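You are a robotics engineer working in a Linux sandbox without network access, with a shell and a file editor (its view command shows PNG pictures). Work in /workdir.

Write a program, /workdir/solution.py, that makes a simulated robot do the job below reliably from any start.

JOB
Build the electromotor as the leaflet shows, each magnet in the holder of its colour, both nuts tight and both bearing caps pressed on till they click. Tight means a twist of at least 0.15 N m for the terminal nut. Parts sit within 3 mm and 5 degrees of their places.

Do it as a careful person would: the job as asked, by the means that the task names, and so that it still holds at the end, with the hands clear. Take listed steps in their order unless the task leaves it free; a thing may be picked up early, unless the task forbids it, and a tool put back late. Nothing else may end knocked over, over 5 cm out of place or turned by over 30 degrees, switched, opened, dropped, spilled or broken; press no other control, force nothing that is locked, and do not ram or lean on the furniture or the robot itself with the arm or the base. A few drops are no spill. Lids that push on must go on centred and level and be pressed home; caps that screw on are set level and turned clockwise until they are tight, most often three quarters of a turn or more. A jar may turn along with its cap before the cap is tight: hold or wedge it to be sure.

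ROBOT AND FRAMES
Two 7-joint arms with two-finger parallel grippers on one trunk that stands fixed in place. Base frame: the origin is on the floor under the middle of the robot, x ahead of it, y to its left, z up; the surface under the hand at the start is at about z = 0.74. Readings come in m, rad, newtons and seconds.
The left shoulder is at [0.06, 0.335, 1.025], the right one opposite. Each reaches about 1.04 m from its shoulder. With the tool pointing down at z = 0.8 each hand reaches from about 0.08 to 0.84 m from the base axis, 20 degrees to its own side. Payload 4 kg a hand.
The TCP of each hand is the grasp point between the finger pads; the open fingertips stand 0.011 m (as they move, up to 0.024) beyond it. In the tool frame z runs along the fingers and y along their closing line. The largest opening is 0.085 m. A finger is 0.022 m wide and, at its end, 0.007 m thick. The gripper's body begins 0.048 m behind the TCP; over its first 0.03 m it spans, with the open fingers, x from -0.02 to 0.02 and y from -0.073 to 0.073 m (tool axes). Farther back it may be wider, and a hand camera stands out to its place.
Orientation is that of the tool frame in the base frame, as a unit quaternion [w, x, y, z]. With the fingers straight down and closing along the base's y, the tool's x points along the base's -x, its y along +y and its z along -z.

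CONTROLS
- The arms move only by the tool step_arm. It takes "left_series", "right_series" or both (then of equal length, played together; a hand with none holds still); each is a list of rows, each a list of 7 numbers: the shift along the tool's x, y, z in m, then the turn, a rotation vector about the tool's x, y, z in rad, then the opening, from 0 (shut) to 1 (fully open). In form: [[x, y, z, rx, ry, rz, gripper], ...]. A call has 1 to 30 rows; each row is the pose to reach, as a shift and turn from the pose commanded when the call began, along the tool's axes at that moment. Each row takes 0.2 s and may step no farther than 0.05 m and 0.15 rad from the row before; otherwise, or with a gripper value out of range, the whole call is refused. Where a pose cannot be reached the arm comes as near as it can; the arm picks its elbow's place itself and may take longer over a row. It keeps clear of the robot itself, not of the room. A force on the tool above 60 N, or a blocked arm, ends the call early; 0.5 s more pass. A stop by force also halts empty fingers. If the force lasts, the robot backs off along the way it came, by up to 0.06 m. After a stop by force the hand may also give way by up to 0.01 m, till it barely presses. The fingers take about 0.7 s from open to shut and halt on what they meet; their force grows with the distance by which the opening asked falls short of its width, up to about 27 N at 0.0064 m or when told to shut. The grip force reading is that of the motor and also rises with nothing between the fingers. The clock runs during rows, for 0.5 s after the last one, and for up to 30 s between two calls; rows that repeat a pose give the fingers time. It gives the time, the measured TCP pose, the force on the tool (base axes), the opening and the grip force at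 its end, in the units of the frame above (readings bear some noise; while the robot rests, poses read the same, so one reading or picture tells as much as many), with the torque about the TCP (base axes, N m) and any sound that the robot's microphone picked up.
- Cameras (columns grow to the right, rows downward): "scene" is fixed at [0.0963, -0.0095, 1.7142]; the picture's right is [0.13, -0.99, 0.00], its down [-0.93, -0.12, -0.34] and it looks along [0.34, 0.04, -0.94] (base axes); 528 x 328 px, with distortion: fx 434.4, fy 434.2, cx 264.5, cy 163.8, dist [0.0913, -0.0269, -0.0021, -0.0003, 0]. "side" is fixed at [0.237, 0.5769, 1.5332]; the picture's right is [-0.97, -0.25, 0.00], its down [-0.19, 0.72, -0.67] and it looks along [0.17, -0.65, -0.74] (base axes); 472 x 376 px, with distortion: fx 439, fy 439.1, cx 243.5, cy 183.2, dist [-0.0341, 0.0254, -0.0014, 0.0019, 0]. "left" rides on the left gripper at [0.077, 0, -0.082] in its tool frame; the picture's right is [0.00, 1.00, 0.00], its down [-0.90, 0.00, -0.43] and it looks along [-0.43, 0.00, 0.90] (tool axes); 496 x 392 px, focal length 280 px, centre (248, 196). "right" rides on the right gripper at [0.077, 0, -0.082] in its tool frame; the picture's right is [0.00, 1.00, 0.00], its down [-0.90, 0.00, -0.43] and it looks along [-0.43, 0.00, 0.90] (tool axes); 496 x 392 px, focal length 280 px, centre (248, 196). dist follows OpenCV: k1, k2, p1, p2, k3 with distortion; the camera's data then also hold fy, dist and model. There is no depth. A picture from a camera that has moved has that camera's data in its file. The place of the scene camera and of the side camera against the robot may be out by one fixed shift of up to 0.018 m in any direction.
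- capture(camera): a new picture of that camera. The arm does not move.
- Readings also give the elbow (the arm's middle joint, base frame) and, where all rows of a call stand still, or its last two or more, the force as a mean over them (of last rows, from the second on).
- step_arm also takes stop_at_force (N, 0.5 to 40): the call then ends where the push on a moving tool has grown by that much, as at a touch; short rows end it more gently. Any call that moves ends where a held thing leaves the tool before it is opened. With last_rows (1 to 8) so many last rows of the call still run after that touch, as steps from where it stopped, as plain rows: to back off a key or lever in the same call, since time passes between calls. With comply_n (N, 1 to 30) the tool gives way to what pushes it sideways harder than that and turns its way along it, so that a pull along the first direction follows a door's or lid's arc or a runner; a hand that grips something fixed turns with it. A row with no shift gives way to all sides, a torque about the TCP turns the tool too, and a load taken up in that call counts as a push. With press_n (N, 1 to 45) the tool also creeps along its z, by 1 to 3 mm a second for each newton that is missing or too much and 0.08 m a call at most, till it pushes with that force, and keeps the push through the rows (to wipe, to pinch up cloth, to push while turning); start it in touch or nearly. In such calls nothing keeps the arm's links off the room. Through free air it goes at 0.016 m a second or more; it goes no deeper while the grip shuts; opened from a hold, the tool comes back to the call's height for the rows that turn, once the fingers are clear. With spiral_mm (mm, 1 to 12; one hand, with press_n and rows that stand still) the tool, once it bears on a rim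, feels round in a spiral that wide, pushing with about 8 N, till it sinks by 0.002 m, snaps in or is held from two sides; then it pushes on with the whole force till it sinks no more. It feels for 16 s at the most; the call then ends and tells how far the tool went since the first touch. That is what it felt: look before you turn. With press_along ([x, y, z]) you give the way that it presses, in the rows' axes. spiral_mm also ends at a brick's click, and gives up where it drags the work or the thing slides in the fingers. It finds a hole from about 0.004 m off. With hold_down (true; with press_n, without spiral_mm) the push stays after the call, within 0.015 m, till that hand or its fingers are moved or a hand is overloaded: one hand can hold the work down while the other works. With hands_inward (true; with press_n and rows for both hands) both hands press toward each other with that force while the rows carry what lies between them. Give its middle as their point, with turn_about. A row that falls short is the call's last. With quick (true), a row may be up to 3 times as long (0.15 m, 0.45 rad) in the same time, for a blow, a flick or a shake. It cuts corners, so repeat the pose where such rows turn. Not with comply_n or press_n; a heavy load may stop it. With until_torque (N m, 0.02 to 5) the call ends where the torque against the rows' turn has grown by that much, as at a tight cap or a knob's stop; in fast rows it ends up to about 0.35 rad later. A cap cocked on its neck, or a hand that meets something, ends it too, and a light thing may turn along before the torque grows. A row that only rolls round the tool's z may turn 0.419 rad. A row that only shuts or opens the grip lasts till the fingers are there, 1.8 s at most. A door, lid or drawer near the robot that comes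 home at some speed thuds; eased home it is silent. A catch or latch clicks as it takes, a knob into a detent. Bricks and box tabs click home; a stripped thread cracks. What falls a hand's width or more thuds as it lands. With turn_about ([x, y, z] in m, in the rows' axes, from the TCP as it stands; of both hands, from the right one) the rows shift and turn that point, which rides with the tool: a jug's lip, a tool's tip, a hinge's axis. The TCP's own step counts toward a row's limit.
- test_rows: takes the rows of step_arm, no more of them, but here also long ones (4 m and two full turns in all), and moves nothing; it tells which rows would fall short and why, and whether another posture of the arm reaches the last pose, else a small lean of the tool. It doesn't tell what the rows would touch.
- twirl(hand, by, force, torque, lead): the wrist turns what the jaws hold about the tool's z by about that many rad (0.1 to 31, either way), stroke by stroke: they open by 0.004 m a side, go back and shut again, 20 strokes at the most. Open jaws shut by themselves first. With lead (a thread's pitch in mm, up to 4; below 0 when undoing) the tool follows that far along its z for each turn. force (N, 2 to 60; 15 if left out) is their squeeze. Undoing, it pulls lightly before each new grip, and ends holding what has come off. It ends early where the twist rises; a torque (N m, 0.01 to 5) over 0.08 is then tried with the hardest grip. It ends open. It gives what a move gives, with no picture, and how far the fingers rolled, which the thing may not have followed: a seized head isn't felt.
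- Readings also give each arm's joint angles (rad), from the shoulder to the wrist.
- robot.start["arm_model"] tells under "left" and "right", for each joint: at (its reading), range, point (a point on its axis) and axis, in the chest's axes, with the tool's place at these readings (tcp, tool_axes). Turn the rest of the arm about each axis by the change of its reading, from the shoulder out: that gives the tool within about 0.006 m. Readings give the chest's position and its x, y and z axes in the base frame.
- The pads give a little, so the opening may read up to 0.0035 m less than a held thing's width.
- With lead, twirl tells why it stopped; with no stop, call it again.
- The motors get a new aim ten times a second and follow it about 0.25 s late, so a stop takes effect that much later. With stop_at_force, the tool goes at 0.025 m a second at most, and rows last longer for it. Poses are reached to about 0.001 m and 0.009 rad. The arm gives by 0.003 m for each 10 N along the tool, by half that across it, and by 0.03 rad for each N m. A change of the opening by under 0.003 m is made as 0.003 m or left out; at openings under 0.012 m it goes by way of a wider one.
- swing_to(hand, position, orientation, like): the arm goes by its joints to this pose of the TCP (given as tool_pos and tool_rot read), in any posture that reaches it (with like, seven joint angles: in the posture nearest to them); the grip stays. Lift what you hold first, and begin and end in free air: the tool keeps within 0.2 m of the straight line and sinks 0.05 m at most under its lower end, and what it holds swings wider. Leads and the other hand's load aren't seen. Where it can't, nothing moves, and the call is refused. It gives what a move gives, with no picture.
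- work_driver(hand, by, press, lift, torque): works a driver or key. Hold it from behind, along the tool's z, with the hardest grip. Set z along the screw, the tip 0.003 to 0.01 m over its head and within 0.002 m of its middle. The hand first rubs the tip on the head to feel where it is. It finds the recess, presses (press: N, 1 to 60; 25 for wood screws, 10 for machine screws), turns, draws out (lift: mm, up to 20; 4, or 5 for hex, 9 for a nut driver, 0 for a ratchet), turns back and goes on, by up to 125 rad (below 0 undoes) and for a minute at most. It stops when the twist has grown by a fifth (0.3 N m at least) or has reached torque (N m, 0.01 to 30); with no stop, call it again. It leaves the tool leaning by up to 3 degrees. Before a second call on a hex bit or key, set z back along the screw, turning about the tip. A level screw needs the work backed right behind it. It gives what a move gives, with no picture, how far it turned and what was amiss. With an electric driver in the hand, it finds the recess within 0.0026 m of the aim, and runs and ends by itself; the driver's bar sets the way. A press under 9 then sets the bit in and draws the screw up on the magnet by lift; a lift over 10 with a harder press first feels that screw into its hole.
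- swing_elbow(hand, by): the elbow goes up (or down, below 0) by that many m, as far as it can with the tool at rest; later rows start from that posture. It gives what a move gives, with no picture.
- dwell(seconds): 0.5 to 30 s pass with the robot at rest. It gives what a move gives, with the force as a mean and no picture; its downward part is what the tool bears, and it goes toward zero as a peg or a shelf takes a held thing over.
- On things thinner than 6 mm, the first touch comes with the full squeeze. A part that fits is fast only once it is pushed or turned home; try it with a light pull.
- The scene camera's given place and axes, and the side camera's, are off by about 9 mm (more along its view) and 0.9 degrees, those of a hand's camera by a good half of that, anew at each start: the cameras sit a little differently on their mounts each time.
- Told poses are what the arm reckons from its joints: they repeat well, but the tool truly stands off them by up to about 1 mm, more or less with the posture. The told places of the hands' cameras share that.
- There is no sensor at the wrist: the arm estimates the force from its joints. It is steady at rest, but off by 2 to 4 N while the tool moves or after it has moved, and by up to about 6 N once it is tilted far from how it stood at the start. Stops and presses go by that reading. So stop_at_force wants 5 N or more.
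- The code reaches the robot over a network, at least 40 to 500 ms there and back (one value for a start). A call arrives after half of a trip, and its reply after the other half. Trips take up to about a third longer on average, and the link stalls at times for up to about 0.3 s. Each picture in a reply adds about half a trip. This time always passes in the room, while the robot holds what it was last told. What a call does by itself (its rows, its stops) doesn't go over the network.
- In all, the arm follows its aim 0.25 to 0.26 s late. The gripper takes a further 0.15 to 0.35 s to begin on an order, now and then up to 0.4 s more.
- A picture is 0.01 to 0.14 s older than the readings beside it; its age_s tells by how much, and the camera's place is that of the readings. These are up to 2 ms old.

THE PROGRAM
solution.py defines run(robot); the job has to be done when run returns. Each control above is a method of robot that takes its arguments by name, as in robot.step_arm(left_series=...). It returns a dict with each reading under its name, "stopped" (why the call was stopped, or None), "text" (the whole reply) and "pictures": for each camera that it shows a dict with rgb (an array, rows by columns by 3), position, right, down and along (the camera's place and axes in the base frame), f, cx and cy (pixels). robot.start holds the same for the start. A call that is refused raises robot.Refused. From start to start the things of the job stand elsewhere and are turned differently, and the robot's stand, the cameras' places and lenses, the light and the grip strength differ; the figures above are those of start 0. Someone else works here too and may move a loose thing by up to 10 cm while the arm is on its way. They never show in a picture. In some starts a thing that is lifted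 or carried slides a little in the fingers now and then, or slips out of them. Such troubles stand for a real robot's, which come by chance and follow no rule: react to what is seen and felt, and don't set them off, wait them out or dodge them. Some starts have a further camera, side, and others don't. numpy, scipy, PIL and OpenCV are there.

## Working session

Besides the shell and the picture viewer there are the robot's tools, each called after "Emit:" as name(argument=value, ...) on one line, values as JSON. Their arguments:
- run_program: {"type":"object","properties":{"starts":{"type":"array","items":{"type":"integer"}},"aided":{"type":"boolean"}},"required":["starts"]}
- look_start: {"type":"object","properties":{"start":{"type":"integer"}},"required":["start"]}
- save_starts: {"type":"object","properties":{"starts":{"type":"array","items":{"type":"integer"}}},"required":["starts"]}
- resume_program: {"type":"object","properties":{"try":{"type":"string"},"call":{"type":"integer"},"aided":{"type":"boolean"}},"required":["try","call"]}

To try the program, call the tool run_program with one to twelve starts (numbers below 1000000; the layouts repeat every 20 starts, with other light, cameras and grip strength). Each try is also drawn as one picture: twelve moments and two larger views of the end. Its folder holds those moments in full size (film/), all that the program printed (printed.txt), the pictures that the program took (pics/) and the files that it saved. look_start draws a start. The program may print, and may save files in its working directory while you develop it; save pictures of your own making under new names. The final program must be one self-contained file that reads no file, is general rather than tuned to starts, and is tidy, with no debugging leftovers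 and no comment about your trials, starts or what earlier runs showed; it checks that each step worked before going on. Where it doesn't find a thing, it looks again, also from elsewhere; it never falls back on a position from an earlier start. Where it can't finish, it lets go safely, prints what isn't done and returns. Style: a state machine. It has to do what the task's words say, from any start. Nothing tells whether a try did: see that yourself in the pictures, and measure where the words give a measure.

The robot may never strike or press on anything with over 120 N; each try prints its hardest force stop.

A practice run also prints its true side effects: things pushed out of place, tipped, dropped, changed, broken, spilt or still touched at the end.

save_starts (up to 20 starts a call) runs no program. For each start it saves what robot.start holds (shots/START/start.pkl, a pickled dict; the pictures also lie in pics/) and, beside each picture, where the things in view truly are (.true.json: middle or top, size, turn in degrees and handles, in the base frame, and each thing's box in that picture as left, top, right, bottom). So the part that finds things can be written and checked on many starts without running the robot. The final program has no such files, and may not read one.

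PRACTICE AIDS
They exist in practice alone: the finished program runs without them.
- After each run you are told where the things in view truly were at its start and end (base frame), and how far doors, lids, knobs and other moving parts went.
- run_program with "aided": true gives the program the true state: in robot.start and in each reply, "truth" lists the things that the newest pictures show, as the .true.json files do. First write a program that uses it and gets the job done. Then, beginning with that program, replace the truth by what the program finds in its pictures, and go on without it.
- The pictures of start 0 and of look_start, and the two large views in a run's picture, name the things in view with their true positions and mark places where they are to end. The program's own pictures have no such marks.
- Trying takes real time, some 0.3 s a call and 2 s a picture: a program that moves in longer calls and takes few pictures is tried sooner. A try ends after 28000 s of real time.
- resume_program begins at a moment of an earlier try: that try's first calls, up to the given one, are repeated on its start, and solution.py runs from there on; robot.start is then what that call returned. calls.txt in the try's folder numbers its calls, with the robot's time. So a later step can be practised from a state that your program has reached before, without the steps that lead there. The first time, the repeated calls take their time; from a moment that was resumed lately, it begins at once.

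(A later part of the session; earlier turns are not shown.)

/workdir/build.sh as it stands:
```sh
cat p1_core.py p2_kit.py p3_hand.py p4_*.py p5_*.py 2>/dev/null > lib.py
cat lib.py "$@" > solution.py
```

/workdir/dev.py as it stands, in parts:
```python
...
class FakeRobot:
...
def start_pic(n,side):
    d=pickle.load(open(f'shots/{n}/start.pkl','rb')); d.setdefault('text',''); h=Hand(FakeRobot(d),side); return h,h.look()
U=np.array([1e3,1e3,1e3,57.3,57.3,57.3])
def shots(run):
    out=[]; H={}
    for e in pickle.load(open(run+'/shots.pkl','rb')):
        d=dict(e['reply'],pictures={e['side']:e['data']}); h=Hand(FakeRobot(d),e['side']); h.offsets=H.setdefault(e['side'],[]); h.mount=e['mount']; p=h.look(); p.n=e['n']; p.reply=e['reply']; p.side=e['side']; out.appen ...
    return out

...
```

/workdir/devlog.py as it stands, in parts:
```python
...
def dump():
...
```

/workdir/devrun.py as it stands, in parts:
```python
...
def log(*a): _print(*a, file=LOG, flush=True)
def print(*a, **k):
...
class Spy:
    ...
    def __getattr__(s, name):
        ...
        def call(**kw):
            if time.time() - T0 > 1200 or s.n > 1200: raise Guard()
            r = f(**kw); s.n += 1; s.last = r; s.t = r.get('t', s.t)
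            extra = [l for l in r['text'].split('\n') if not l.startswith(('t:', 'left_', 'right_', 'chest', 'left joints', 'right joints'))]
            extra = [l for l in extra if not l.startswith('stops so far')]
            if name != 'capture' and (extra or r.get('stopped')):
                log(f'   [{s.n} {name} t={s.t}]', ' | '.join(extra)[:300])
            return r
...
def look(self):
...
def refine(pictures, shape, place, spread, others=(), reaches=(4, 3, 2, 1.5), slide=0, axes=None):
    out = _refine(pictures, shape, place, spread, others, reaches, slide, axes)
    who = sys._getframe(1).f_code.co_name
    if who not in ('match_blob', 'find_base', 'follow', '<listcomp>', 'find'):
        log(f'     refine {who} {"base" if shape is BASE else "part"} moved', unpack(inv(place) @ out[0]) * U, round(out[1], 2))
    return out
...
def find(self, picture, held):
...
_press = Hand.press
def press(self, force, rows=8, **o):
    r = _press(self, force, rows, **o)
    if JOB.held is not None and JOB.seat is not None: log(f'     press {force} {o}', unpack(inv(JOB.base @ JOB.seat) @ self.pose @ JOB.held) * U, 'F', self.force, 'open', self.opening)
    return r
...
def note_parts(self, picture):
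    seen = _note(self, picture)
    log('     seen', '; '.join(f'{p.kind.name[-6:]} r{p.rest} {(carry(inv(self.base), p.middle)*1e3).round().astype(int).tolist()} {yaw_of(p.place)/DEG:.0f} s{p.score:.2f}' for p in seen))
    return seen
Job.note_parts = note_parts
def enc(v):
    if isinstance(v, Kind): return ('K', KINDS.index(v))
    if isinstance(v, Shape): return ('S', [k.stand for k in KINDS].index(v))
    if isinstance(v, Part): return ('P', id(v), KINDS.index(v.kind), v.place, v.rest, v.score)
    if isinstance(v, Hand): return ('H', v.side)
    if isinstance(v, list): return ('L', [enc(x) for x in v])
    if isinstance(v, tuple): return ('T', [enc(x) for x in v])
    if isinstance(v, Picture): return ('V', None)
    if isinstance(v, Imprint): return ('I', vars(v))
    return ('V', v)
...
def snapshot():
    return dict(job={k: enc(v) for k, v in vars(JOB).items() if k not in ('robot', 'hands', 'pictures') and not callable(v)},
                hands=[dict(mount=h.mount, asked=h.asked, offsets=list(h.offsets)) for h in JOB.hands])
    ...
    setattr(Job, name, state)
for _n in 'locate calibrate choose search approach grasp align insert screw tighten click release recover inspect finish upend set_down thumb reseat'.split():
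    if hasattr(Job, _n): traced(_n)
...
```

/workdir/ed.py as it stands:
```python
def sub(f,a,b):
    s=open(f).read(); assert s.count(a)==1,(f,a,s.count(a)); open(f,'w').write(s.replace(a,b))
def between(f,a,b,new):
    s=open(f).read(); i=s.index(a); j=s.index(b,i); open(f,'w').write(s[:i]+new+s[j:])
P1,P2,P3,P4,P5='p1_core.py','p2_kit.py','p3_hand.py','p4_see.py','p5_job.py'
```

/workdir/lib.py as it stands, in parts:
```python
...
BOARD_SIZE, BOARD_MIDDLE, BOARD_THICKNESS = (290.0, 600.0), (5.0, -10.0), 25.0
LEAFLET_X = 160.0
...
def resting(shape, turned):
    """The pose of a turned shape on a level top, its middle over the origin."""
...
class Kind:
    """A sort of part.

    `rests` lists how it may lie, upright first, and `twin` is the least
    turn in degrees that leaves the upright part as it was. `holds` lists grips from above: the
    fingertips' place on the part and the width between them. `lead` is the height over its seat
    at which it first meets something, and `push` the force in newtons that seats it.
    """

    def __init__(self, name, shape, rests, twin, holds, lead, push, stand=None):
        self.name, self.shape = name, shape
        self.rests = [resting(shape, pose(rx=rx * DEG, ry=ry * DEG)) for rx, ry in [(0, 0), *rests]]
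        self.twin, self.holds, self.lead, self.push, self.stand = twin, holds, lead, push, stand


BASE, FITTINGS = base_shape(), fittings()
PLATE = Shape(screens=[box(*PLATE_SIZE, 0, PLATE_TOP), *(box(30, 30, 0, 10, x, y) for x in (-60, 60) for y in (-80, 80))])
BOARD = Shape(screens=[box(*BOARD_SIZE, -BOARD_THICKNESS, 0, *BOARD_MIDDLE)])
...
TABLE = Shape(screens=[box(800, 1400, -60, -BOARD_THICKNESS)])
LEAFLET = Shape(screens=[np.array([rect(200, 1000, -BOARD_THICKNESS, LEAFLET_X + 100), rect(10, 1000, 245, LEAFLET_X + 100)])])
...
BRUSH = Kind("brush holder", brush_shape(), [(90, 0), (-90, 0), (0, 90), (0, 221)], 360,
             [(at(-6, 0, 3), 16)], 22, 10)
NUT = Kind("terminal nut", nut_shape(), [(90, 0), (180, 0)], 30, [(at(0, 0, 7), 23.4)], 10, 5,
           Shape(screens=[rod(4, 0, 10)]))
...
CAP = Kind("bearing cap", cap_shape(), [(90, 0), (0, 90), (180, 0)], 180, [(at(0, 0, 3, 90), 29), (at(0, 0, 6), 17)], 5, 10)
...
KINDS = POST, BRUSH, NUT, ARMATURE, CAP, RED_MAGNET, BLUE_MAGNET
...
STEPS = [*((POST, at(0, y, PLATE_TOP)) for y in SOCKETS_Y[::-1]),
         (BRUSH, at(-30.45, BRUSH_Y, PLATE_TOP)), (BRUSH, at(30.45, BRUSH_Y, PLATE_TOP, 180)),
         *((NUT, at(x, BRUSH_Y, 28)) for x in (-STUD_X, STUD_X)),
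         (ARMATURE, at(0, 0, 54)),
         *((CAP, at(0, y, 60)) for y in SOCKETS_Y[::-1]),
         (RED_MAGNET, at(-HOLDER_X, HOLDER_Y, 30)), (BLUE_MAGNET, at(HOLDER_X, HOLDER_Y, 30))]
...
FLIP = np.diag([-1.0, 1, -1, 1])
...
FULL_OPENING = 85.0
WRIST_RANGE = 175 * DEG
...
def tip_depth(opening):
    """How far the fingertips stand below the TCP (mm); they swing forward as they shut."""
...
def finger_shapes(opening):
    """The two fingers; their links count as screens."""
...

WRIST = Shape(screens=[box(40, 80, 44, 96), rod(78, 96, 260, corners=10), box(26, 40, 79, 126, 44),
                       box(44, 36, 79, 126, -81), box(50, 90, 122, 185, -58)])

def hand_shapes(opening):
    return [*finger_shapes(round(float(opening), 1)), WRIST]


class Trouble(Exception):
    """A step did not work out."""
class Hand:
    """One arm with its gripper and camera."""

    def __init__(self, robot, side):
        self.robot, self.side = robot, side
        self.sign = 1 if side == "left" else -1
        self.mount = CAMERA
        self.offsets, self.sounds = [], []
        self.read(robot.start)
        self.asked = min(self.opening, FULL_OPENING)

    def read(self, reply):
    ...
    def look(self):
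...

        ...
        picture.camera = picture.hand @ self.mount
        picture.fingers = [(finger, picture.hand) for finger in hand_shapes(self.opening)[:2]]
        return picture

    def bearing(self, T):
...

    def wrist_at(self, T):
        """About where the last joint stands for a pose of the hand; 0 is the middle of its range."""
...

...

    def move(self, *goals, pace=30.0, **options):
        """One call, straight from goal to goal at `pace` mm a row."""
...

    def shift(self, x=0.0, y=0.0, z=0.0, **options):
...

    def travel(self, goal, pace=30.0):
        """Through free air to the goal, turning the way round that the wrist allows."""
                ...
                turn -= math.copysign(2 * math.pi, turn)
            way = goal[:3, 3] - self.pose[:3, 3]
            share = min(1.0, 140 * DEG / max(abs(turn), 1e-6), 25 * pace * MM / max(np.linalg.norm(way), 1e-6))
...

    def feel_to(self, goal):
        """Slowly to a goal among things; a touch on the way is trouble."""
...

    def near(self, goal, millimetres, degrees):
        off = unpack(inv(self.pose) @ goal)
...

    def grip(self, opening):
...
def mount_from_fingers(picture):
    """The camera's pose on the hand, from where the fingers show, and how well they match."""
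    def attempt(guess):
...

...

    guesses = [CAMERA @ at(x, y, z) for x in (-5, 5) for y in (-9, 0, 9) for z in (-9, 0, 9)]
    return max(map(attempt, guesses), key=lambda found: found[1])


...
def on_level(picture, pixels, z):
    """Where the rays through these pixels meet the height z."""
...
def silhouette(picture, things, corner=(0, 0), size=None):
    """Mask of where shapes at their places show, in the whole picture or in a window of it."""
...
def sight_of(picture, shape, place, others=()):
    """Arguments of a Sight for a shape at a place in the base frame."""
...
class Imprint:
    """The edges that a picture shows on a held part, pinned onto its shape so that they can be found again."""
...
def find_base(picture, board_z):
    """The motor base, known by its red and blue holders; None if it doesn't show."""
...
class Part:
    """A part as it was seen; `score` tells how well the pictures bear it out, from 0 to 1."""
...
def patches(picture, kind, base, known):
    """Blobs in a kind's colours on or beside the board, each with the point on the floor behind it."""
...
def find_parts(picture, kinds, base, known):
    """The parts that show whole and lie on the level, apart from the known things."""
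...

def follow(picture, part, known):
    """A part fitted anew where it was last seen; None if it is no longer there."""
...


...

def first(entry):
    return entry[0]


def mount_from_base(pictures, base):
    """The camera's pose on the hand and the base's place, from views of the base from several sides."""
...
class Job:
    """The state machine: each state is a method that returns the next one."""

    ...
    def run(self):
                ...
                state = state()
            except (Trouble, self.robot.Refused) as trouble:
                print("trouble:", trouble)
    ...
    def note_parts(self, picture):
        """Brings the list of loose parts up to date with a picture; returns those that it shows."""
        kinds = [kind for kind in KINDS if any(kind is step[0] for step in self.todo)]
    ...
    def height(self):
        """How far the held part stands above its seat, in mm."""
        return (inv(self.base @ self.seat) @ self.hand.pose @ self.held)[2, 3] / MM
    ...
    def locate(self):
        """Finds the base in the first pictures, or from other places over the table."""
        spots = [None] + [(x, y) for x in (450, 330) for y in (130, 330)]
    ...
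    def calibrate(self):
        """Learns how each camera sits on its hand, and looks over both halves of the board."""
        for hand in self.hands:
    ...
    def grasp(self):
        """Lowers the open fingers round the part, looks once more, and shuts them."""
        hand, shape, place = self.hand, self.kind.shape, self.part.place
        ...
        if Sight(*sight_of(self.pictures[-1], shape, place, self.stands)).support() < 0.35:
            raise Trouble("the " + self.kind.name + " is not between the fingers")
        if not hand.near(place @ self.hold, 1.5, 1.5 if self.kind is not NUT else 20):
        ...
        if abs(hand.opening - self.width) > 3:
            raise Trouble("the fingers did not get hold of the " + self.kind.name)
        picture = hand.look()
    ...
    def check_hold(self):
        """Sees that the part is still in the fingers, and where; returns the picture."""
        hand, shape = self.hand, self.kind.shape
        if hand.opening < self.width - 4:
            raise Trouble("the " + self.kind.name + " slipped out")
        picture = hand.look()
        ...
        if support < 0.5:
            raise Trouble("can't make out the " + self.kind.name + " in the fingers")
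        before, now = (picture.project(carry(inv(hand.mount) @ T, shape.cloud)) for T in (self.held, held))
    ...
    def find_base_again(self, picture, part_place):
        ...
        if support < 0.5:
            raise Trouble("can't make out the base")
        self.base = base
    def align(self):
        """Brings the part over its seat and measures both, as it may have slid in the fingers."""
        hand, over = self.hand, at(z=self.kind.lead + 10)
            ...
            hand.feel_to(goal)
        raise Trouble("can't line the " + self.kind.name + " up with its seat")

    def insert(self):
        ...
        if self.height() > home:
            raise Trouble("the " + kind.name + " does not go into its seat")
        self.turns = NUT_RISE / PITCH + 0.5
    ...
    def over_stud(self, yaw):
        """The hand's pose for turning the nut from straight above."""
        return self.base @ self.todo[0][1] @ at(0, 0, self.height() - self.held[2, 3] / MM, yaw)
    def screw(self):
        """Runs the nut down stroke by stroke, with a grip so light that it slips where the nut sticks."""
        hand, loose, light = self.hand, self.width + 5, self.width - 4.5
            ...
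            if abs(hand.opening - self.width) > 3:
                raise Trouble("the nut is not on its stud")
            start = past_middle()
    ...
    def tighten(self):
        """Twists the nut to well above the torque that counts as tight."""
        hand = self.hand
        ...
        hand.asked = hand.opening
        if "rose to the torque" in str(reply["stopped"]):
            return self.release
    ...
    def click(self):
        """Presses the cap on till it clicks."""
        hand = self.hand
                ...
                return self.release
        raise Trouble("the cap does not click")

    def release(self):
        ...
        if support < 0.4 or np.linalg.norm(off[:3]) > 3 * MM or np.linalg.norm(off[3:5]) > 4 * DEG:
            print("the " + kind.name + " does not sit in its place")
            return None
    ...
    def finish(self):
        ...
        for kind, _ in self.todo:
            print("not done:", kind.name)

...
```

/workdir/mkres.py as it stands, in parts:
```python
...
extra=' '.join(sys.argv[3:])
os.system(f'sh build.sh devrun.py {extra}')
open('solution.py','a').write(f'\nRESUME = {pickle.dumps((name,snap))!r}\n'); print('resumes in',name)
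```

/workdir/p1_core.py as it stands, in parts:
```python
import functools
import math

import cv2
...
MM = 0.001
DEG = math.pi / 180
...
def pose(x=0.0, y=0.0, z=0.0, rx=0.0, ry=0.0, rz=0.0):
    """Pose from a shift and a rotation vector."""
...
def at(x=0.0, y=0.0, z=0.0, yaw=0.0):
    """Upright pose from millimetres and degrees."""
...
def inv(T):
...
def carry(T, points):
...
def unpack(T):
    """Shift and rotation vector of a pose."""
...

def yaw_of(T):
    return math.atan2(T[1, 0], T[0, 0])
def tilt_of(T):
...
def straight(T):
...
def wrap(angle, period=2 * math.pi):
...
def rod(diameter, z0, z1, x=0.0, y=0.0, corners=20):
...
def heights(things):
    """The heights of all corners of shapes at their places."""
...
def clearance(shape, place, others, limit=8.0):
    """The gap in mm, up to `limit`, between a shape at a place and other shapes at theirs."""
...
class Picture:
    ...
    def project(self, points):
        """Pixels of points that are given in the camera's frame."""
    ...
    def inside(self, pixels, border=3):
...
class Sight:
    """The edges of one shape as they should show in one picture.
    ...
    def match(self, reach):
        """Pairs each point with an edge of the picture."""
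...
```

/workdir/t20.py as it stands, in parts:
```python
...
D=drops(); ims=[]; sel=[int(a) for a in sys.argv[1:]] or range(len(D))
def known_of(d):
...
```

```bash
cd /workdir && cp p5_job.py p5_job.v3.bak && python3 - <<'E'
from ed import *
sub(P2,'''        self.twin, self.holds''','''        turned = [at(), pose(rx=math.pi), *(pose(rx=math.pi / 2) @ at(yaw=yaw) for yaw in range(0, 360, min(twin, 90)))]
        self.sides = [resting(shape, T) for T in turned]
        self.twin, self.holds''')
sub(P2,'''    `rests` lists how it may lie, upright first, and `twin` is the least
    turn in degrees that leaves the upright part as it was. `holds` lists grips from above: the
    fingertips' place on the part and the width between them. `lead` is the height over its seat
    at which it first meets something, and `push` the force in newtons that seats it.
''','''    `rests` lists how it is likely to lie, upright first, and `sides` how it can be put down. `twin`
    is the least turn in degrees that leaves the upright part as it was. `holds` lists grips from
    above: the fingertips' place on the part and the width between them. `lead` is the height over
    its seat at which it first meets something, and `push` the force in newtons that seats it.
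    `stand` is what it is laid out on.
''')
sub(P3,"rod(78, 96, 260, corners=10)","rod(84, 96, 350, corners=10)")
sub(P3,'''def hand_shapes(opening):
    return [*finger_shapes(round(float(opening), 1)), WRIST]
''','''def hand_at(T, opening):
    """The two fingers and the wrist, each with its place."""
    return [(shape, T) for shape in (*finger_shapes(round(float(opening), 1)), WRIST)]


def room_for(T, opening, others, limit):
    return min(clearance(*piece, others, limit) for piece in hand_at(T, opening))
''')
sub(P3,"picture.fingers = [(finger, picture.hand) for finger in hand_shapes(self.opening)[:2]]","picture.fingers = hand_at(picture.hand, self.opening)[:2]")
sub(P3,'''    def __init__(self, robot, side):
        self.robot, self.side = robot, side''','''    def __init__(self, robot, side, sounds):
        self.robot, self.side, self.sounds = robot, side, sounds''')
sub(P3,"self.offsets, self.sounds = [], []","self.offsets = []")
between(P3,"    def wrist_at(","    def move(",'''    def strain(self, T):
        """How far toward the end of its range the last joint stands in a pose, from 0 to 1."""
        return abs(wrap(math.pi + self.bearing(T) - yaw_of(straight(T)))) / WRIST_RANGE

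    def rows(self, poses, openings):
        rows = [[*map(float, unpack(FLIP @ T @ FLIP)), opening / FULL_OPENING] for T, opening in zip(poses, openings)]
        return {self.side + "_series": rows}

    def play(self, poses, openings=None, **options):
        """One call of step_arm through poses that are given relative to the hand."""
        openings = openings or [self.asked] * len(poses)
        self.asked = openings[-1]
        return self.read(self.robot.step_arm(**self.rows(poses, openings), **options))

''')
between(P3,"    def travel(","            way = goal",'''    def turn_to(self, goal):
        """The turn about the vertical that leads to the goal, the way round that the wrist allows."""
        turn = wrap(yaw_of(goal) - yaw_of(self.pose))
        wrist = self.wrist + self.sign * (self.bearing(goal) - self.bearing(self.pose) - turn)
        return turn - math.copysign(2 * math.pi, turn) if abs(wrist) > WRIST_RANGE + 30 * DEG else turn

    def reaches(self, goal):
        """Whether the upright hand can turn and go over the goal, lean as it does, and come down to it."""
        over = pose(z=self.pose[2, 3] - goal[2, 3]) @ goal
        midway = pose(rz=self.turn_to(straight(over)) / 2) @ self.pose
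        midway[:3, 3] = (self.pose[:3, 3] + over[:3, 3]) / 2
        way = [inv(self.pose) @ T for T in (midway, straight(over), over, goal)]
        return "fall short" not in self.robot.test_rows(**self.rows(way, [self.asked] * 4))["text"]

    def travel(self, goal, pace=30.0):
        """Through free air to the goal."""
        for _ in range(6):
            turn = self.turn_to(goal)
''')
between(P3,"    def feel_to(","    def near(",'''    def feel_to(self, *goals):
        """Slowly to goals among things; a touch on the way is trouble."""
        if self.move(*goals, stop_at_force=9)["stopped"] or not self.near(goals[-1], 4, 2.5):
            raise Trouble("the " + self.side + " hand met something on its way")

''')
sub(P3,'''    def press(self''','''    def holds_something(self):
        return self.opening > self.asked + 2.5

    def press(self''')
E
cat > p4_turn.py <<'E'


# ---------------------------------------------------------------- grips for parts that have fallen over
# A leaning hand takes the part and puts it down leaning the other way: that turns it by a quarter.

MOST_LEAN = 56 * DEG
SLACK = 9.0


def ways_down(kind, hold, width):
    """How a part can be put down from a hold, each way with its merit; upright and low are best."""
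    ways = []
    for side in kind.sides:
        T = side @ hold
        if tilt_of(T) < MOST_LEAN and abs(T[2, 1]) < 0.2 and heights(hand_at(T, width)).min() > 0.8 * MM:
            height = carry(side, kind.shape.middle)[2] / MM
            ways.append((12 * side[2, 2] - 2 * (tilt_of(T) / MOST_LEAN) ** 4 - height / 10, side))
    return sorted(ways, key=first, reverse=True)


def pinches(part):
    """Grips on a part's main body from all sides: their merit, the hand's pose on the part, and the width."""
    kind, body = part.kind, part.kind.shape.corners[0]
    middle = (body.min(0) + body.max(0)) / 2
    frames = [*(at(yaw=yaw) for yaw in range(0, 360, min(kind.twin, 90))), pose(rx=math.pi / 2), pose(rx=-math.pi / 2)]
    for frame, lean in itertools.product(frames, range(0, 360, 10)):
        turned = pose(*middle) @ frame @ pose(ry=lean * DEG)
        tilt = tilt_of(part.place @ turned)
        if tilt > MOST_LEAN:
            continue
        half = carry(inv(turned), body)[:, 1].max() / MM
        for aside, up in itertools.product((-10, 0, 10), range(-8, 20, 3)):
            tips = turned @ at(aside, 0, up)
            x, y, z = carry(inv(tips), kind.shape.cloud).T / MM
            bite = min(z[(abs(x) < 9) & (abs(y - face) < 1.2)].max(initial=0) for face in (half, -half))
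            span = y[(abs(x) < 11) & (z > 0) & (z < 38)]
            if bite > 4.5 and len(span) and np.ptp(span) < 2 * half + 5:
                width = round(np.ptp(span), 1)
                hold = tips @ at(0, (span.max() + span.min()) / 2, tip_depth(width))
                ways = ways_down(kind, hold, width)
                if ways:
                    merit = ways[0][0] + min(bite, 14) / 3 - 2 * (tilt / MOST_LEAN) ** 4 - abs(aside) / 10
                    yield merit, hold, width


def backed_off(T, distance):
    """A pose of the hand, drawn back by so many mm as steeply as the part between its pads allows."""
    way = np.array([0, 0, 1]) - T[2, 1] * T[:3, 1]
    return pose(*way / np.linalg.norm(way) * distance * MM) @ T
E
cat > p5_job.py <<'E'


# ---------------------------------------------------------------- the job

TABLE_Z = 0.74
HOVER, HEADROOM = 88.0, 12.0
LOOKOUTS = (25, 270, 220, 180), (10, 60, 190, 180), (-20, 130, 200, 90), (-60, 250, 260, 230)
PITCH, NUT_RISE, STROKE = 0.8, 5.6, 200.0
MOST_TRIES, MOST_SEARCHES, MOST_TWISTS, MOST_STATES = 12, 6, 6, 400


class Job:
    """The state machine: each state is a method that returns the next one."""

    def __init__(self, robot):
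        self.robot, self.sounds = robot, []
        self.hands = Hand(robot, "left", self.sounds), Hand(robot, "right", self.sounds)
        self.hand = self.hands[0]
        self.base = None
        self.todo, self.done = list(STEPS), []
        self.loose, self.layout, self.stands, self.blanks = [], [], [], []
        self.part = self.hold = self.width = self.seat = self.held = self.imprint = None
        self.pictures = []
        self.tries = self.searches = self.twists = self.turns = self.mishaps = 0

    def run(self):
        state = self.locate
        for _ in range(MOST_STATES):
            try:
                state = state()
            except (Trouble, self.robot.Refused) as trouble:
                print("trouble:", trouble)
                self.tries += 1
                state = self.recover
            if state is None or self.tries > MOST_TRIES:
                break
        self.finish()

    # ------------------------------------------------------------ what is known

    @property
    def kind(self):
        return self.todo[0][0]

    def fitted(self):
        return [(kind.shape, self.base @ seat) for kind, seat in self.done]

    def others(self):
        """The stands, and all parts but the one that is being fetched."""
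        return [*self.fitted(), *self.stands, *(part.solid for part in self.loose if part is not self.part)]

    def obstacles(self):
        return [(BASE, self.base), (PLATE, self.base), (LEAFLET, self.base), *self.others()]

    def note_parts(self, picture):
        """Brings the list of loose parts up to date with a picture; returns those that it shows."""
        kinds = [kind for kind in KINDS if any(kind is step[0] for step in self.todo)]
        seen = find_parts(picture, kinds, self.base, self.fitted())
        hidden, unseen = silhouette(picture, picture.fingers), []
        for old in self.loose:
            rivals = [new for new in seen if apart(old.middle, new.middle) < 15]
            pixels = picture.project(carry(inv(picture.camera) @ old.place, old.kind.shape.cloud))
            if picture.inside(pixels).all() and hidden[tuple(pixels.astype(int).T[::-1])].mean() < 0.1:
                again = follow(picture, old, [(BASE, self.base), *self.fitted()])
                if again and all(again.score > rival.score for rival in rivals):
                    seen = [new for new in seen if new not in rivals] + [again]
            elif not rivals:
                unseen.append(old)
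        self.loose = seen + unseen
        return seen

    def looked_in_vain(self, point):
        return any(apart(point, blank) < 20 for blank in self.blanks)

    def on_offer(self):
        """The loose parts of the kind that the step needs."""
        return [part for part in self.loose if part.kind is self.kind and not self.looked_in_vain(part.middle)]

    def one_is_missing(self):
        return len(self.on_offer()) < sum(kind is self.kind for kind, _ in self.todo)

    def as_laid_out(self, part):
        return not self.tries and part.upright and any(apart(part.middle, middle) < 8 for middle in self.layout)

    def off_seat(self, place):
        """How far a part is from the step's seat: sideways and upward in mm, and its turn in degrees."""
        off = inv(self.base @ self.todo[0][1]) @ place
        yaw = 0 if self.kind is NUT else abs(wrap(yaw_of(off), self.kind.twin * DEG))
        return math.hypot(*off[:2, 3]) / MM, off[2, 3] / MM, max(tilt_of(off), yaw) / DEG

    def height(self):
        """How far the held part stands above its seat, in mm."""
        return self.off_seat(self.hand.pose @ self.held)[1]

    def clicked(self):
        return any("snap" in sound or "click" in sound for sound in self.sounds)

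    def is_fast(self):
        """Whether the held part is already joined to the motor, so that it must not be lifted."""
        sideways, height, _ = self.off_seat(self.hand.pose @ self.held)
        return sideways < 4 and height < NUT_RISE + 2 and (self.kind is NUT or self.kind is CAP and self.clicked())

    # ------------------------------------------------------------ moving about

    def lookout(self, hand, x, y, z, yaw):
        return self.base @ at(x, hand.sign * y, z, hand.sign * yaw)

    def raised(self, T):
        """A pose of the hand, lifted till it and its load clear everything, leaning or upright."""
        things = [*hand_at(T, self.hand.opening), *hand_at(straight(T), self.hand.opening)]
        if self.held is not None:
            things += [(self.kind.shape, U @ self.held) for U in (T, straight(T))]
        standing = [(BRUSH.shape, self.base), *self.fitted(), *(part.solid for part in self.loose)]
        top = heights(standing).max() + HEADROOM * (1 + math.sin(tilt_of(T))) * MM
        return pose(z=max(0, top - heights(things).min())) @ T

    def pass_through(self, *stages):
        for stage in stages:
            if not self.hand.near(stage, 3, 1.5):
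                self.hand.travel(stage)

    def rise(self):
        """Straight up to where nothing is in the way, and then upright."""
        over = self.raised(self.hand.pose)
        self.pass_through(over, straight(over) if tilt_of(over) > 10 * DEG else over)

    def fly(self, *goals):
        """Up, across, and gently down through the goals."""
        self.rise()
        over = self.raised(goals[0])
        self.pass_through(straight(over) if tilt_of(over) > 10 * DEG else over, over)
        if not self.hand.near(goals[-1], 4, 2):
            self.hand.feel_to(*goals)

    def view(self, goal):
        """A picture from this pose, with the fingers out of the way."""
        self.rise()
        self.hand.asked = FULL_OPENING
        self.fly(goal)
        return self.hand.look()

    def look_round(self, spot):
        """Pictures of a spot from three sides, with the wrist in mid range at the last."""
        x, y, z = carry(inv(self.base), spot) / MM
        over = self.base @ at(min(x, LEAFLET_X - 50), y, z + 80 + 0.7 * self.kind.shape.radius / MM)
        middle = (self.hand.bearing(over) - yaw_of(over)) / DEG + 180
        side = 1 if self.hand.turn_to(over @ at(yaw=middle)) < 0 else -1
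        return [self.view(self.raised(over @ at(yaw=middle + turn))) for turn in (115 * side, -115 * side, 0)]

    def park(self):
        self.rise()
        self.hand.asked = FULL_OPENING
        self.fly(self.lookout(self.hand, *LOOKOUTS[0]))

    def use(self, hand):
        """Works on with this hand; the other one waits at its first lookout."""
        if hand is not self.hand:
            self.park()
            self.hand = hand

    def let_go(self):
        hand = self.hand
        if hand.holds_something():
            hand.grip(min(hand.opening + 8, FULL_OPENING))
        self.held = None

    # ------------------------------------------------------------ states: getting ready

    def locate(self):
        """Finds the base in the first pictures, or from other places over the table."""
        for spot in [None, *itertools.product((450, 330), (130, 330))]:
            for hand in self.hands:
                if spot:
                    hand.travel(at(spot[0], hand.sign * spot[1], 1080, 90 * hand.sign))
                picture = hand.look()
                if not spot:
                    hand.mount = mount_from_fingers(picture)
                    picture.camera = picture.hand @ hand.mount
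                if self.base is None:
                    self.base = find_base(picture, TABLE_Z + BOARD_THICKNESS * MM)
            if self.base is not None:
                return self.calibrate
        print("the motor base is nowhere to be seen")
        return None

    def calibrate(self):
        """Learns how each camera sits on its hand, and looks over both halves of the board."""
        for hand in self.hands:
            goal = self.lookout(hand, *LOOKOUTS[0])
            hand.travel(pose(z=max(0, hand.pose[2, 3] - goal[2, 3])) @ goal)
        for hand in self.hands[::-1]:
            self.hand = hand
            pictures = [self.view(self.lookout(hand, 0, 0, height, yaw) @ at(77 - 0.36 * (height + 57)))
                        for yaw, height in ((180, 190), (180, 105), (90, 105), (90, 190))]
            hand.mount, self.base = mount_from_base(pictures, self.base)
            self.note_parts(self.view(self.lookout(hand, *LOOKOUTS[0])))
        upright = [part for part in self.loose if part.upright]
        self.layout = [part.middle for part in upright]
        self.stands = [(part.kind.stand, part.place) for part in upright if part.kind.stand]
        return self.choose

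    # ------------------------------------------------------------ states: fetching a part

    def choose(self):
        """Picks the part for the next step that lies nearest to the base, and a hand for it."""
        if not self.todo:
            return self.inspect
        self.part, self.pictures = None, []
        if self.one_is_missing() and self.searches < MOST_SEARCHES:
            return self.search
        if not self.on_offer():
            print("no " + self.kind.name + " is to be found")
            return None
        self.part = min(self.on_offer(), key=lambda part: apart(part.middle, self.base[:3, 3]))
        across = carry(inv(self.base), self.part.middle)[1] / MM
        if abs(across) > 40:
            self.use(self.hands[0 if across > 0 else 1])
        return self.approach if self.as_laid_out(self.part) else self.examine

    def search(self):
        """Looks over the board from one place after another, till the missing part or a trace of it shows."""
        self.searches += 1
        x, y, _ = carry(inv(self.base), self.hand.pose[:3, 3]) / MM
        views = [(self.hand, np.clip(x, -20, 25), self.hand.sign * y, 200, 180)]
        views += [(hand, *view) for hand in sorted(self.hands, key=lambda h: h is not self.hand) for view in LOOKOUTS]
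        clues, weight, spot = [], 0, None
        for hand, *view in views:
            self.use(hand)
            picture = self.view(self.lookout(hand, *view))
            self.note_parts(picture)
            if not self.one_is_missing():
                return self.choose
            clues += [clue for clue in find_clues(picture, self.kind, self.base, self.others())
                      if not self.looked_in_vain(clue[1])]
            weight, spot = max(((sum(w for w, p in clues if apart(p, point) < 25), point) for _, point in clues),
                               key=first, default=(0, None))
            if weight > 1.5:
                break
        if weight:
            self.loose.append(Part(self.kind, pose(*spot - self.kind.shape.middle), 0))
        return self.choose

    def plan_hold(self):
        """Chooses the hold from above and the way round that leave most room, here and at the seat."""
        hand, kind, obstacles = self.hand, self.kind, self.obstacles()

        def room(T, opening):
            return room_for(T, opening, obstacles, 5) - hand.strain(T) ** 2 - 20 * (hand.strain(T) > 0.94)

        options = []
        for rank, (tips, width) in enumerate(kind.holds):
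            for turn in range(0, 360, min(kind.twin, 180)):
                hold = tips @ at(0, 0, tip_depth(width), turn)
                seats = [self.todo[0][1] @ at(yaw=yaw) for yaw in range(0, 360, kind.twin)]
                there, seat = max(((room(self.base @ seat @ hold, width + 7), seat) for seat in seats), key=first)
                for slack in 16, 8:
                    here = room(self.part.place @ hold, width + slack)
                    if min(here, there) > -0.5:
                        options.append((here + there + slack / 8 - rank / 2, hold, width, seat, width + slack))
        if options:
            _, self.hold, self.width, self.seat, hand.asked = max(options, key=first)
        return bool(options)

    def plan_pinch(self):
        """Chooses the grip that has room, is in reach, and lets the part be put down nearest to upright."""
        hand, obstacles = self.hand, self.obstacles()
        ground = [(BOARD, self.base), (TABLE, self.base), (PLATE, self.base)]
        options = []
        for merit, hold, width in pinches(self.part):
            T = self.part.place @ hold
            if hand.strain(T) < 0.92 and room_for(T, width, ground, 1) > 0.8:
                room = 3.0
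                for distance in 0, 8, 18, 32:
                    if room > -1:
                        room = room_for(backed_off(T, distance), width + SLACK, [self.part.solid, *obstacles], room)
                if room > -1:
                    options.append((merit + room - 15 * (room < 0.5) - hand.strain(T) ** 2, hold, width))
        out_of_reach = []
        for _, hold, width in sorted(options, key=first, reverse=True):
            if len(out_of_reach) < 30 and not any(np.allclose(hold[:3, :3], turn) for turn in out_of_reach):
                if hand.reaches(self.part.place @ hold):
                    self.hold, self.width, self.seat, hand.asked = hold, width, None, width + SLACK
                    return True
                out_of_reach.append(hold[:3, :3])
        return False

    def approach(self):
        """Hovers over a part that stood as it was laid out, and sees that it still does."""
        hand = self.hand
        for _ in range(3):
            self.rise()
            if not self.plan_hold():
                break
            goal = self.part.place @ self.hold
            goal[2, 3] = self.base[2, 3] + (HOVER + tip_depth(self.width)) * MM
            if self.pictures and hand.near(goal, 8, 20):
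                return self.grasp
            self.fly(goal)
            self.pictures = [hand.look()]
            there = [part for part in self.note_parts(self.pictures[0])
                     if part.kind is self.kind and apart(part.middle, self.part.middle) < 12]
            if not there:
                self.loose = [part for part in self.loose if part is not self.part]
                return self.choose
            self.part = there[0]
            if not self.as_laid_out(self.part):
                break
        return self.examine

    def examine(self):
        """Learns just how a part lies that was moved or has fallen, and how it can be taken."""
        spot = self.part.middle
        self.pictures = self.look_round(spot)
        self.note_parts(self.pictures[-1])
        self.loose = [part for part in self.loose if apart(part.middle, spot) > 15]
        part = solve(self.pictures, self.kind, spot, self.base, self.others())
        if part.score < 0.45:
            self.blanks.append(spot)
            return self.choose
        self.part = part
        self.loose = [part, *(other for other in self.loose if apart(other.middle, part.middle) > 12)]
        if part.upright and self.plan_hold() or self.plan_pinch():
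            return self.grasp
        raise Trouble("the fingers can't get at the " + self.kind.name)

    def grasp(self):
        """Lowers the open fingers round the part, looks once more, and shuts them."""
        hand, shape, place = self.hand, self.kind.shape, self.part.place
        around = [(BASE, self.base), *self.others()]
        self.fly(backed_off(place @ self.hold, 25), place @ self.hold)
        self.pictures.append(hand.look())
        place, _ = refine(self.pictures, shape, place, (2, 2, 2, 0, 0, 3), around, (6, 4, 3, 2, 1.5))
        if Sight(*sight_of(self.pictures[-1], shape, place, around)).support() < 0.35:
            raise Trouble("the " + self.kind.name + " is not between the fingers")
        if self.kind is NUT and self.part.upright:
            place = place @ pose(rz=yaw_of(self.part.place) - yaw_of(place))
        if not hand.near(place @ self.hold, 1.5, 1.5):
            hand.feel_to(place @ self.hold)
        hand.grip(0)
        if abs(hand.opening - self.width) > 3:
            raise Trouble("the fingers did not get hold of the " + self.kind.name)
        picture = hand.look()
        place, _ = refine([picture], shape, place, (1, 1, 0, 0, 0, 2), around)
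        self.held = inv(picture.hand) @ place
        self.imprint = Imprint(picture, shape, place, around)
        self.loose.remove(self.part)
        self.blanks, self.searches, self.mishaps = [], 0, 0
        if self.seat is None:
            return self.set_down
        sideways, height, turn = self.off_seat(place)
        if sideways < 3 and height < self.kind.lead and turn < 8:
            yaw = yaw_of(inv(self.base @ self.seat) @ place)
            self.seat = self.seat @ pose(rz=yaw - wrap(yaw, self.kind.twin * DEG))
            return self.insert
        return self.align

    def check_grip(self):
        if self.hand.opening < self.width - 4:
            raise Trouble("the " + self.kind.name + " slipped out")

    def find_in_hand(self, picture):
        """Follows the held part if it has slid; tells whether it can be made out at all."""
        held, support = self.imprint.find(picture, self.held)
        before, now = (picture.project(carry(inv(self.hand.mount) @ T, self.kind.shape.cloud)) for T in (self.held, held))
        if support > 0.5 and np.linalg.norm(now - before, axis=1).max() > 1.5:
            self.held = held
        return support > 0.5

    def free_place(self):
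        """Where on its half of the board the hand can put the part down, upright if it can."""
        hand, shape, hold, obstacles = self.hand, self.kind.shape, inv(self.held), self.obstacles()
        for _, side in ways_down(self.kind, hold, self.width):
            options = []
            for x, y, yaw in itertools.product(range(-70, 91, 32), range(130, 251, 30), range(0, 360, 30)):
                place = self.lookout(hand, x, y, 0, yaw) @ side
                T = place @ hold
                space = clearance(shape, place, obstacles, 30)
                if space > 6 and hand.strain(T) < 0.8:
                    room = room_for(T, self.width + SLACK, obstacles, 10)
                    sideways = abs(math.sin(yaw_of(T) - hand.bearing(T)))
                    options.append((space / 5 + room / 2 - 20 * (room < 3) + 3 * sideways - hand.strain(T) ** 2, place))
            for _, place in sorted(options, key=first, reverse=True)[:8]:
                if hand.reaches(place @ hold):
                    return place
        return self.part.place

    def set_down(self):
        """Puts the held part down on a free spot, to be taken anew."""
        hand = self.hand
        self.seat = None
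        self.rise()
        self.check_grip()
        self.find_in_hand(hand.look())
        place = self.free_place()
        self.fly(at(z=12) @ place @ inv(self.held))
        self.check_grip()
        self.find_in_hand(hand.look())
        goal = place @ inv(self.held)
        hand.move(at(z=6) @ goal, at(z=-0.5) @ goal, pace=3, stop_at_force=7)
        self.let_go()
        self.loose.append(Part(self.kind, place, 0.5))
        self.tries += 1
        return self.choose

    # ------------------------------------------------------------ states: fitting it

    def find_base_again(self, picture, part_place):
        others = [(self.kind.shape, part_place), *self.fitted()]
        base, support = refine([picture], BASE, self.base, (2, 2, 2, 0, 0, 1), others)
        if support < 0.5:
            base, support = refine([picture], BASE, self.base, (8, 8, 2, 0, 0, 4), others, (6, 4, 3, 2, 1.5), slide=20)
        if support < 0.5:
            raise Trouble("can't make out the base")
        self.base = base

    def measure(self):
        """Sees where the part sits in the fingers and where the base is; returns the hand's pose for the seat."""
        self.check_grip()
        picture = self.hand.look()
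        if not self.find_in_hand(picture):
            raise Trouble("can't make out the " + self.kind.name + " in the fingers")
        self.find_base_again(picture, picture.hand @ self.held)
        return self.base @ self.seat @ inv(self.held)

    def align(self):
        """Brings the part over its seat and measures both, as it may have slid in the fingers."""
        hand, over = self.hand, at(z=self.kind.lead + 10)
        self.sounds.clear()
        self.fly(over @ self.base @ self.seat @ inv(self.held))
        for _ in range(4):
            goal = over @ self.measure()
            if hand.near(goal, 3, 2):
                return self.insert
            hand.feel_to(goal)
        raise Trouble("can't line the " + self.kind.name + " up with its seat")

    def insert(self):
        """Lowers the part till it bears, and pushes it home; if it sticks, feels round for the way in."""
        hand, kind = self.hand, self.kind
        goal = self.base @ self.seat @ inv(self.held)
        home = 2 + NUT_RISE * (kind is NUT) + 1.5 * (kind is CAP)
        hand.move(at(z=min(self.height(), kind.lead + 3)) @ goal, at(z=-3) @ goal, pace=3, stop_at_force=6)
        self.check_grip()
        hand.press(kind.push)
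        if self.height() > home:
            self.measure()
            sideways, height, turn = self.off_seat(hand.pose @ self.held)
            if height > home and sideways < 2.5 and turn < 4:
                hand.press(kind.push + 4, spiral_mm=2)
        self.check_grip()
        if self.height() > home:
            raise Trouble("the " + kind.name + " does not go into its seat")
        self.turns, self.twists = min(self.height() + 2, NUT_RISE) / PITCH + 0.5, 0
        return {NUT: self.screw, CAP: self.click}.get(kind, self.release)

    def over_stud(self, yaw):
        """The hand's pose for turning the nut from straight above."""
        return self.base @ self.todo[0][1] @ at(0, 0, self.height() - self.held[2, 3] / MM, yaw)

    def screw(self):
        """Runs the nut down stroke by stroke, with a grip so light that it slips where the nut sticks."""
        hand, loose, light = self.hand, self.width + 5, self.width - 4.5
        middle = 180 + (hand.bearing(hand.pose) - yaw_of(self.base)) / DEG

        def past_middle():
            return wrap((yaw_of(hand.pose) - yaw_of(self.base)) / DEG - middle, 360)

        def roll(by, lead):
            rows = max(math.ceil(abs(by) / 23), 1)
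            return [at(0, 0, lead * by / 360 * k / rows, by * k / rows) for k in range(1, rows + 1)]

        while self.turns > 0:
            if not hand.near(self.over_stud(middle + past_middle()), 2, 2):
                hand.grip(loose + 2)
                hand.feel_to(self.over_stud(middle + past_middle()))
            if hand.asked > self.width or past_middle() < 0:
                rows = roll(STROKE / 2 - past_middle(), 0)
                hand.play([at(), *rows, rows[-1]], [loose] * (len(rows) + 1) + [light])
            if abs(hand.opening - self.width) > 3:
                raise Trouble("the nut is not on its stud")
            start = past_middle()
            hand.play(roll(-STROKE / 2 - start, PITCH), until_torque=0.5)
            self.turns -= max(start - past_middle(), 30) / 360
        return self.tighten

    def tighten(self):
        """Twists the nut to well above the torque that counts as tight."""
        hand = self.hand
        hand.grip(self.width + 5)
        hand.travel(self.over_stud(200), pace=10)
        torque = 0.25 if self.twists < 2 else 0.19
        reply = hand.read(self.robot.twirl(hand=hand.side, by=0.8, lead=PITCH, torque=torque, force=25))
        hand.asked = hand.opening
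        if "rose to the torque" in str(reply["stopped"]):
            return self.release
        self.twists, self.turns = self.twists + 1, 0.8
        if self.twists < MOST_TWISTS:
            return self.screw
        raise Trouble("the nut does not get tight")

    def click(self):
        """Presses the cap on till it clicks."""
        for force in 22, 30, 40:
            self.check_grip()
            self.hand.press(force)
            if self.clicked():
                self.hand.press(4, rows=5)
                return self.release
        raise Trouble("the cap does not click")

    def release(self):
        """Lets go, rises, and sees that the part sits in its place; in doubt, from three sides."""
        hand, shape = self.hand, self.kind.shape

        def sits(pictures, spread):
            seat = self.base @ self.seat
            place, support = refine(pictures, shape, seat, spread, [(BASE, self.base), *self.fitted()])
            sideways, height, turn = self.off_seat(place)
            return support > 0.45 and math.hypot(sideways, height) < 2.8 and turn < 4.5

        hand.grip(max(self.width + 7, min(hand.opening, FULL_OPENING)))
        self.held = None
        hand.shift(z=45)
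        picture = hand.look()
        self.find_base_again(picture, self.base @ self.seat)
        if not sits([picture], (0, 0, 3, 2, 2, 2)):
            if not sits(self.look_round(carry(self.base @ self.seat, shape.middle)), (2, 2, 2, 2, 2, 2)):
                raise Trouble("the " + self.kind.name + " does not sit in its place")
        self.done.append(self.todo.pop(0))
        self.sounds.clear()
        self.tries = 0
        return self.choose

    # ------------------------------------------------------------ states: trouble, and the end

    def carrying(self):
        self.hand.grip(self.hand.asked)
        return self.held is not None and self.hand.holds_something() and not self.is_fast()

    def recover(self):
        """Tries once more with a part that is still held, then puts it down; else starts the step anew."""
        if self.base is None:
            return self.locate
        if not self.layout:
            return self.calibrate
        if self.carrying():
            self.mishaps += 1
            return self.align if self.seat is not None and self.mishaps < 3 else self.set_down
        self.let_go()
        self.rise()
        return self.choose

    def inspect(self):
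        return None

    def finish(self):
        """Puts down what is held, clears the hand away, and tells what is left to do."""
        try:
            if self.base is not None:
                if self.carrying():
                    self.set_down()
                self.let_go()
                self.park()
        except (Trouble, self.robot.Refused) as trouble:
            print("trouble:", trouble)
        for kind, _ in self.todo:
            print("not done:", kind.name)


def run(robot):
    Job(robot).run()
E
python3 - <<'E'
from ed import *
sub(P1,"import functools\n","import functools\nimport itertools\n")
sub(P1,'''def yaw_of(T):''','''def apart(a, b):
    """The distance between two points, in mm."""
    return np.linalg.norm(a - b) / MM


def first(entry):
    return entry[0]


def yaw_of(T):''')
sub(P4,'''def first(entry):
    return entry[0]


''','')
sub(P3,'''from where the fingers show, and how well they match."""''','''from where the fingers show."""''')
sub(P3,"return max(map(attempt, guesses), key=lambda found: found[1])","return max(map(attempt, guesses), key=lambda found: found[1])[0]")
sub(P4,'''def follow(''','''def find_clues(picture, kind, base, known):
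    """Spots that may belong to a part of this kind however it lies, each with a weight of up to 1."""
    for blob, spot in patches(picture, kind, base, known):
        scale = np.linalg.norm(spot - picture.camera[:3, 3]) / picture.f
        if scale * np.linalg.norm(blob - blob.mean(0), axis=1).max() < 1.6 * kind.shape.radius:
            yield min(len(blob) * (scale / MM) ** 2 / 300, 1), on_level(picture, blob.mean(0), spot[2] + 12 * MM)


def follow(''')
s=open('devrun.py').read()
s=s.replace("v.place, v.rest, v.score","v.place, v.score").replace("r{p.rest}","t{tilt_of(p.place)/DEG:.0f}").replace("release recover inspect finish upend set_down thumb reseat","release recover inspect finish examine set_down")
s=s.replace("if k not in ('robot', 'hands', 'pictures')","if k not in ('robot', 'hands', 'pictures', 'sounds')")
s=s.replace("if who not in ('match_blob', 'find_base', 'follow', '<listcomp>', 'find'):","if who == 'sits': print('placed', JOB.kind.name, unpack(inv(place) @ out[0]) * U, round(out[1], 2))\n    elif who not in ('match_blob', 'find_base', 'follow', '<listcomp>', 'find', 'solve'):")
s=s.replace("r = f(**kw); s.n += 1; s.last = r;","r = f(**kw); s.n += 1\n            if name == 'test_rows':\n                log(f'   [{s.n} test]', r['text'][:110]); return r\n            s.last = r;")
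s=s.replace("def enc(v):","""_fih = Job.find_in_hand
def find_in_hand(self, picture):
    old = self.held; ok = _fih(self, picture)
    if self.held is not old: print('slid', (unpack(self.held @ inv(old)) * U).round(1))
    return ok
Job.find_in_hand = find_in_hand
_solve = solve
def solve(pictures, kind, spot, base, known):
    p = _solve(pictures, kind, spot, base, known)
    log('     solved', (carry(inv(base), p.middle) / MM).round(), 'from', (carry(inv(base), spot) / MM).round(), f'tilt {tilt_of(p.place)/DEG:.0f} s{p.score:.2f}')
    return p
_pinch = Job.plan_pinch
def plan_pinch(self):
    t = time.time(); ok = _pinch(self)
    if ok:
        T = self.part.place @ self.hold; w = ways_down(self.kind, self.hold, self.width)[0][1]
        log(f'     pinch width {self.width} tilt {tilt_of(T)/DEG:.0f} cam {T[2,0]:.2f} side {T[2,1]:.2f} put up {w[2,2]:.0f} tilt {tilt_of(w @ self.hold)/DEG:.0f} {time.time()-t:.1f}s')
    return ok
Job.plan_pinch = plan_pinch
def enc(v):""")
open('devrun.py','w').write(s)
s=open('dev.py').read().replace("Hand(FakeRobot(d),side)","Hand(FakeRobot(d),side,[])").replace("Hand(FakeRobot(d),e['side'])","Hand(FakeRobot(d),e['side'],[])"); open('dev.py','w').write(s)
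E
sh build.sh
cat > t22.py <<'E'
from t18 import *
import time,os
exec(open('t20.py').read().split('for n in sel')[0].split('import time')[1])
C=pickle.load(open('/tmp/solved.pkl','rb')) if os.path.exists('/tmp/solved.pkl') else {}
class R(FakeRobot):
    def test_rows(s,**k): return {'text':''}
for n in sel:
    d=D[n]; k=d['kind']
    if n not in C:
        p=solve(d['pics'],k,d['c'],d['base'],known_of(d)); C[n]=p.place,p.score
    job=Job(R(dict(d['pics'][0].reply,pictures={}))); job.base=d['base']; job.hand=job.hands[d['pics'][0].side=='right']
    job.todo=[s for s in STEPS if s[0] is k]; job.stands=known_of(d); job.part=Part(k,*C[n]); job.loose=[job.part]
    t=time.time()
    if job.part.upright and job.plan_hold(): print(n,k.name[-6:],'direct'); continue
    if job.plan_pinch():
        T=job.part.place@job.hold; w=ways_down(k,job.hold,job.width)[0][1]; t1=time.time()-t
        job.held=inv(job.hold); job.loose=[]; pl=job.free_place()
        print(n,k.name[-6:],f't{tilt_of(job.part.place)/DEG:.0f} w{job.width} lean {tilt_of(T)/DEG:.0f} cam {T[2,0]:.1f} side {T[2,1]:.1f} room {room_for(T,job.width+9,job.obstacles(),5):.1f} up {w[2,2]:.0f} lean {tilt_of(w@job.hold)/DEG:.0f} {t1:.0f}s {time.time()-t-t1:.0f}s')
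    else: print(n,k.name,'NONE')
pickle.dump(C,open('/tmp/solved.pkl','wb'))
E
python3 t22.py | paste - -
```

```text
0 g post t90 w24.0 lean 50 cam -0.8 side -0.0 room 5.0 up 1 lean 40 3s 1s	1 g post t90 w12.0 lean 40 cam 0.6 side 0.0 room 2.9 up 1 lean 50 3s 1s
2 holder direct	3 holder t118 w12.0 lean 41 cam 0.5 side -0.5 room 0.2 up 0 lean 10 2s 1s
4 al nut t180 w23.3 lean 0 cam 0.0 side -0.0 room 3.6 up -1 lean 0 6s 1s	5 al nut direct
6 mature t23 w37.8 lean 13 cam -0.2 side 0.0 room 5.0 up 1 lean 10 6s 1s	7 ng cap t0 w17.0 lean 10 cam 0.2 side -0.0 room 2.8 up 1 lean 10 3s 1s
8 ng cap t180 w17.0 lean 40 cam -0.6 side 0.0 room 5.0 up 0 lean 50 4s 1s	9 magnet t48 w30.0 lean 18 cam 0.3 side 0.0 room 3.4 up 1 lean 30 6s 1s
10 magnet direct	11 g post t90 w12.0 lean 50 cam 0.8 side 0.0 room 4.0 up 1 lean 40 5s 1s
12 g post t67 w24.0 lean 37 cam 0.6 side -0.0 room 4.6 up 1 lean 30 3s 1s	13 holder t42 w15.8 lean 8 cam -0.1 side 0.0 room 5.0 up 1 lean 50 7s 1s
14 holder direct	15 al nut t180 w23.3 lean 40 cam 0.6 side 0.0 room 5.0 up 0 lean 50 4s 1s
16 al nut t180 w23.3 lean 20 cam 0.3 side -0.0 room 0.6 up -1 lean 20 3s 1s	17 mature direct
18 ng cap t90 w29.2 lean 50 cam -0.8 side -0.0 room 1.1 up 1 lean 40 4s 1s	19 magnet t90 w30.0 lean 40 cam 0.6 side 0.0 room 3.6 up 1 lean 50 2s 0s
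20 magnet t90 w30.0 lean 40 cam -0.6 side 0.0 room 2.1 up 1 lean 50 4s 1s	21 g post t90 w24.0 lean 40 cam 0.6 side -0.0 room 2.3 up 1 lean 50 2s 1s
22 g post t90 w24.0 lean 50 cam -0.8 side 0.0 room 5.0 up 1 lean 40 2s 1s	23 holder t90 w45.3 lean 10 cam 0.2 side -0.0 room 5.0 up 0 lean 10 6s 1s
24 holder t90 w45.3 lean 50 cam -0.8 side -0.0 room 5.0 up 1 lean 40 7s 1s	25 al nut t90 w14.1 lean 0 cam 0.0 side 0.0 room 4.8 up 0 lean 0 3s 1s
26 al nut direct	27 mature t0 w37.8 lean 30 cam -0.5 side 0.0 room 2.9 up 1 lean 30 3s 1s
28 ng cap direct	29 ng cap t161 w17.0 lean 21 cam 0.4 side -0.0 room 1.3 up 0 lean 50 3s 1s
30 magnet t90 w10.0 lean 40 cam -0.6 side 0.0 room 5.0 up 1 lean 50 7s 1s	31 magnet t94 w10.0 lean 49 cam 0.3 side 0.7 room 3.0 up 0 lean 30 5s 0s
32 g post t90 w24.0 lean 50 cam -0.8 side -0.0 room 5.0 up 1 lean 40 2s 1s	33 holder t90 w12.0 lean 10 cam 0.2 side 0.0 room 5.0 up 0 lean 10 5s 1s
34 holder t133 w15.8 lean 25 cam -0.3 side 0.3 room 3.6 up 0 lean 30 8s 1s	35 al nut t180 w23.3 lean 40 cam 0.6 side 0.0 room 5.0 up 0 lean 50 5s 1s
36 al nut t180 w23.3 lean 0 cam 0.0 side -0.0 room 3.2 up -1 lean 0 6s 1s	37 mature t6 w37.8 lean 24 cam -0.4 side 0.0 room 3.2 up 1 lean 30 3s 1s
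38 ng cap direct	39 ng cap direct
40 magnet t90 w30.0 lean 40 cam 0.6 side 0.0 room 5.0 up 1 lean 50 3s 1s	41 magnet t91 w40.0 lean 18 cam 0.3 side 0.0 room 3.3 up 0 lean 10 6s 1s
```

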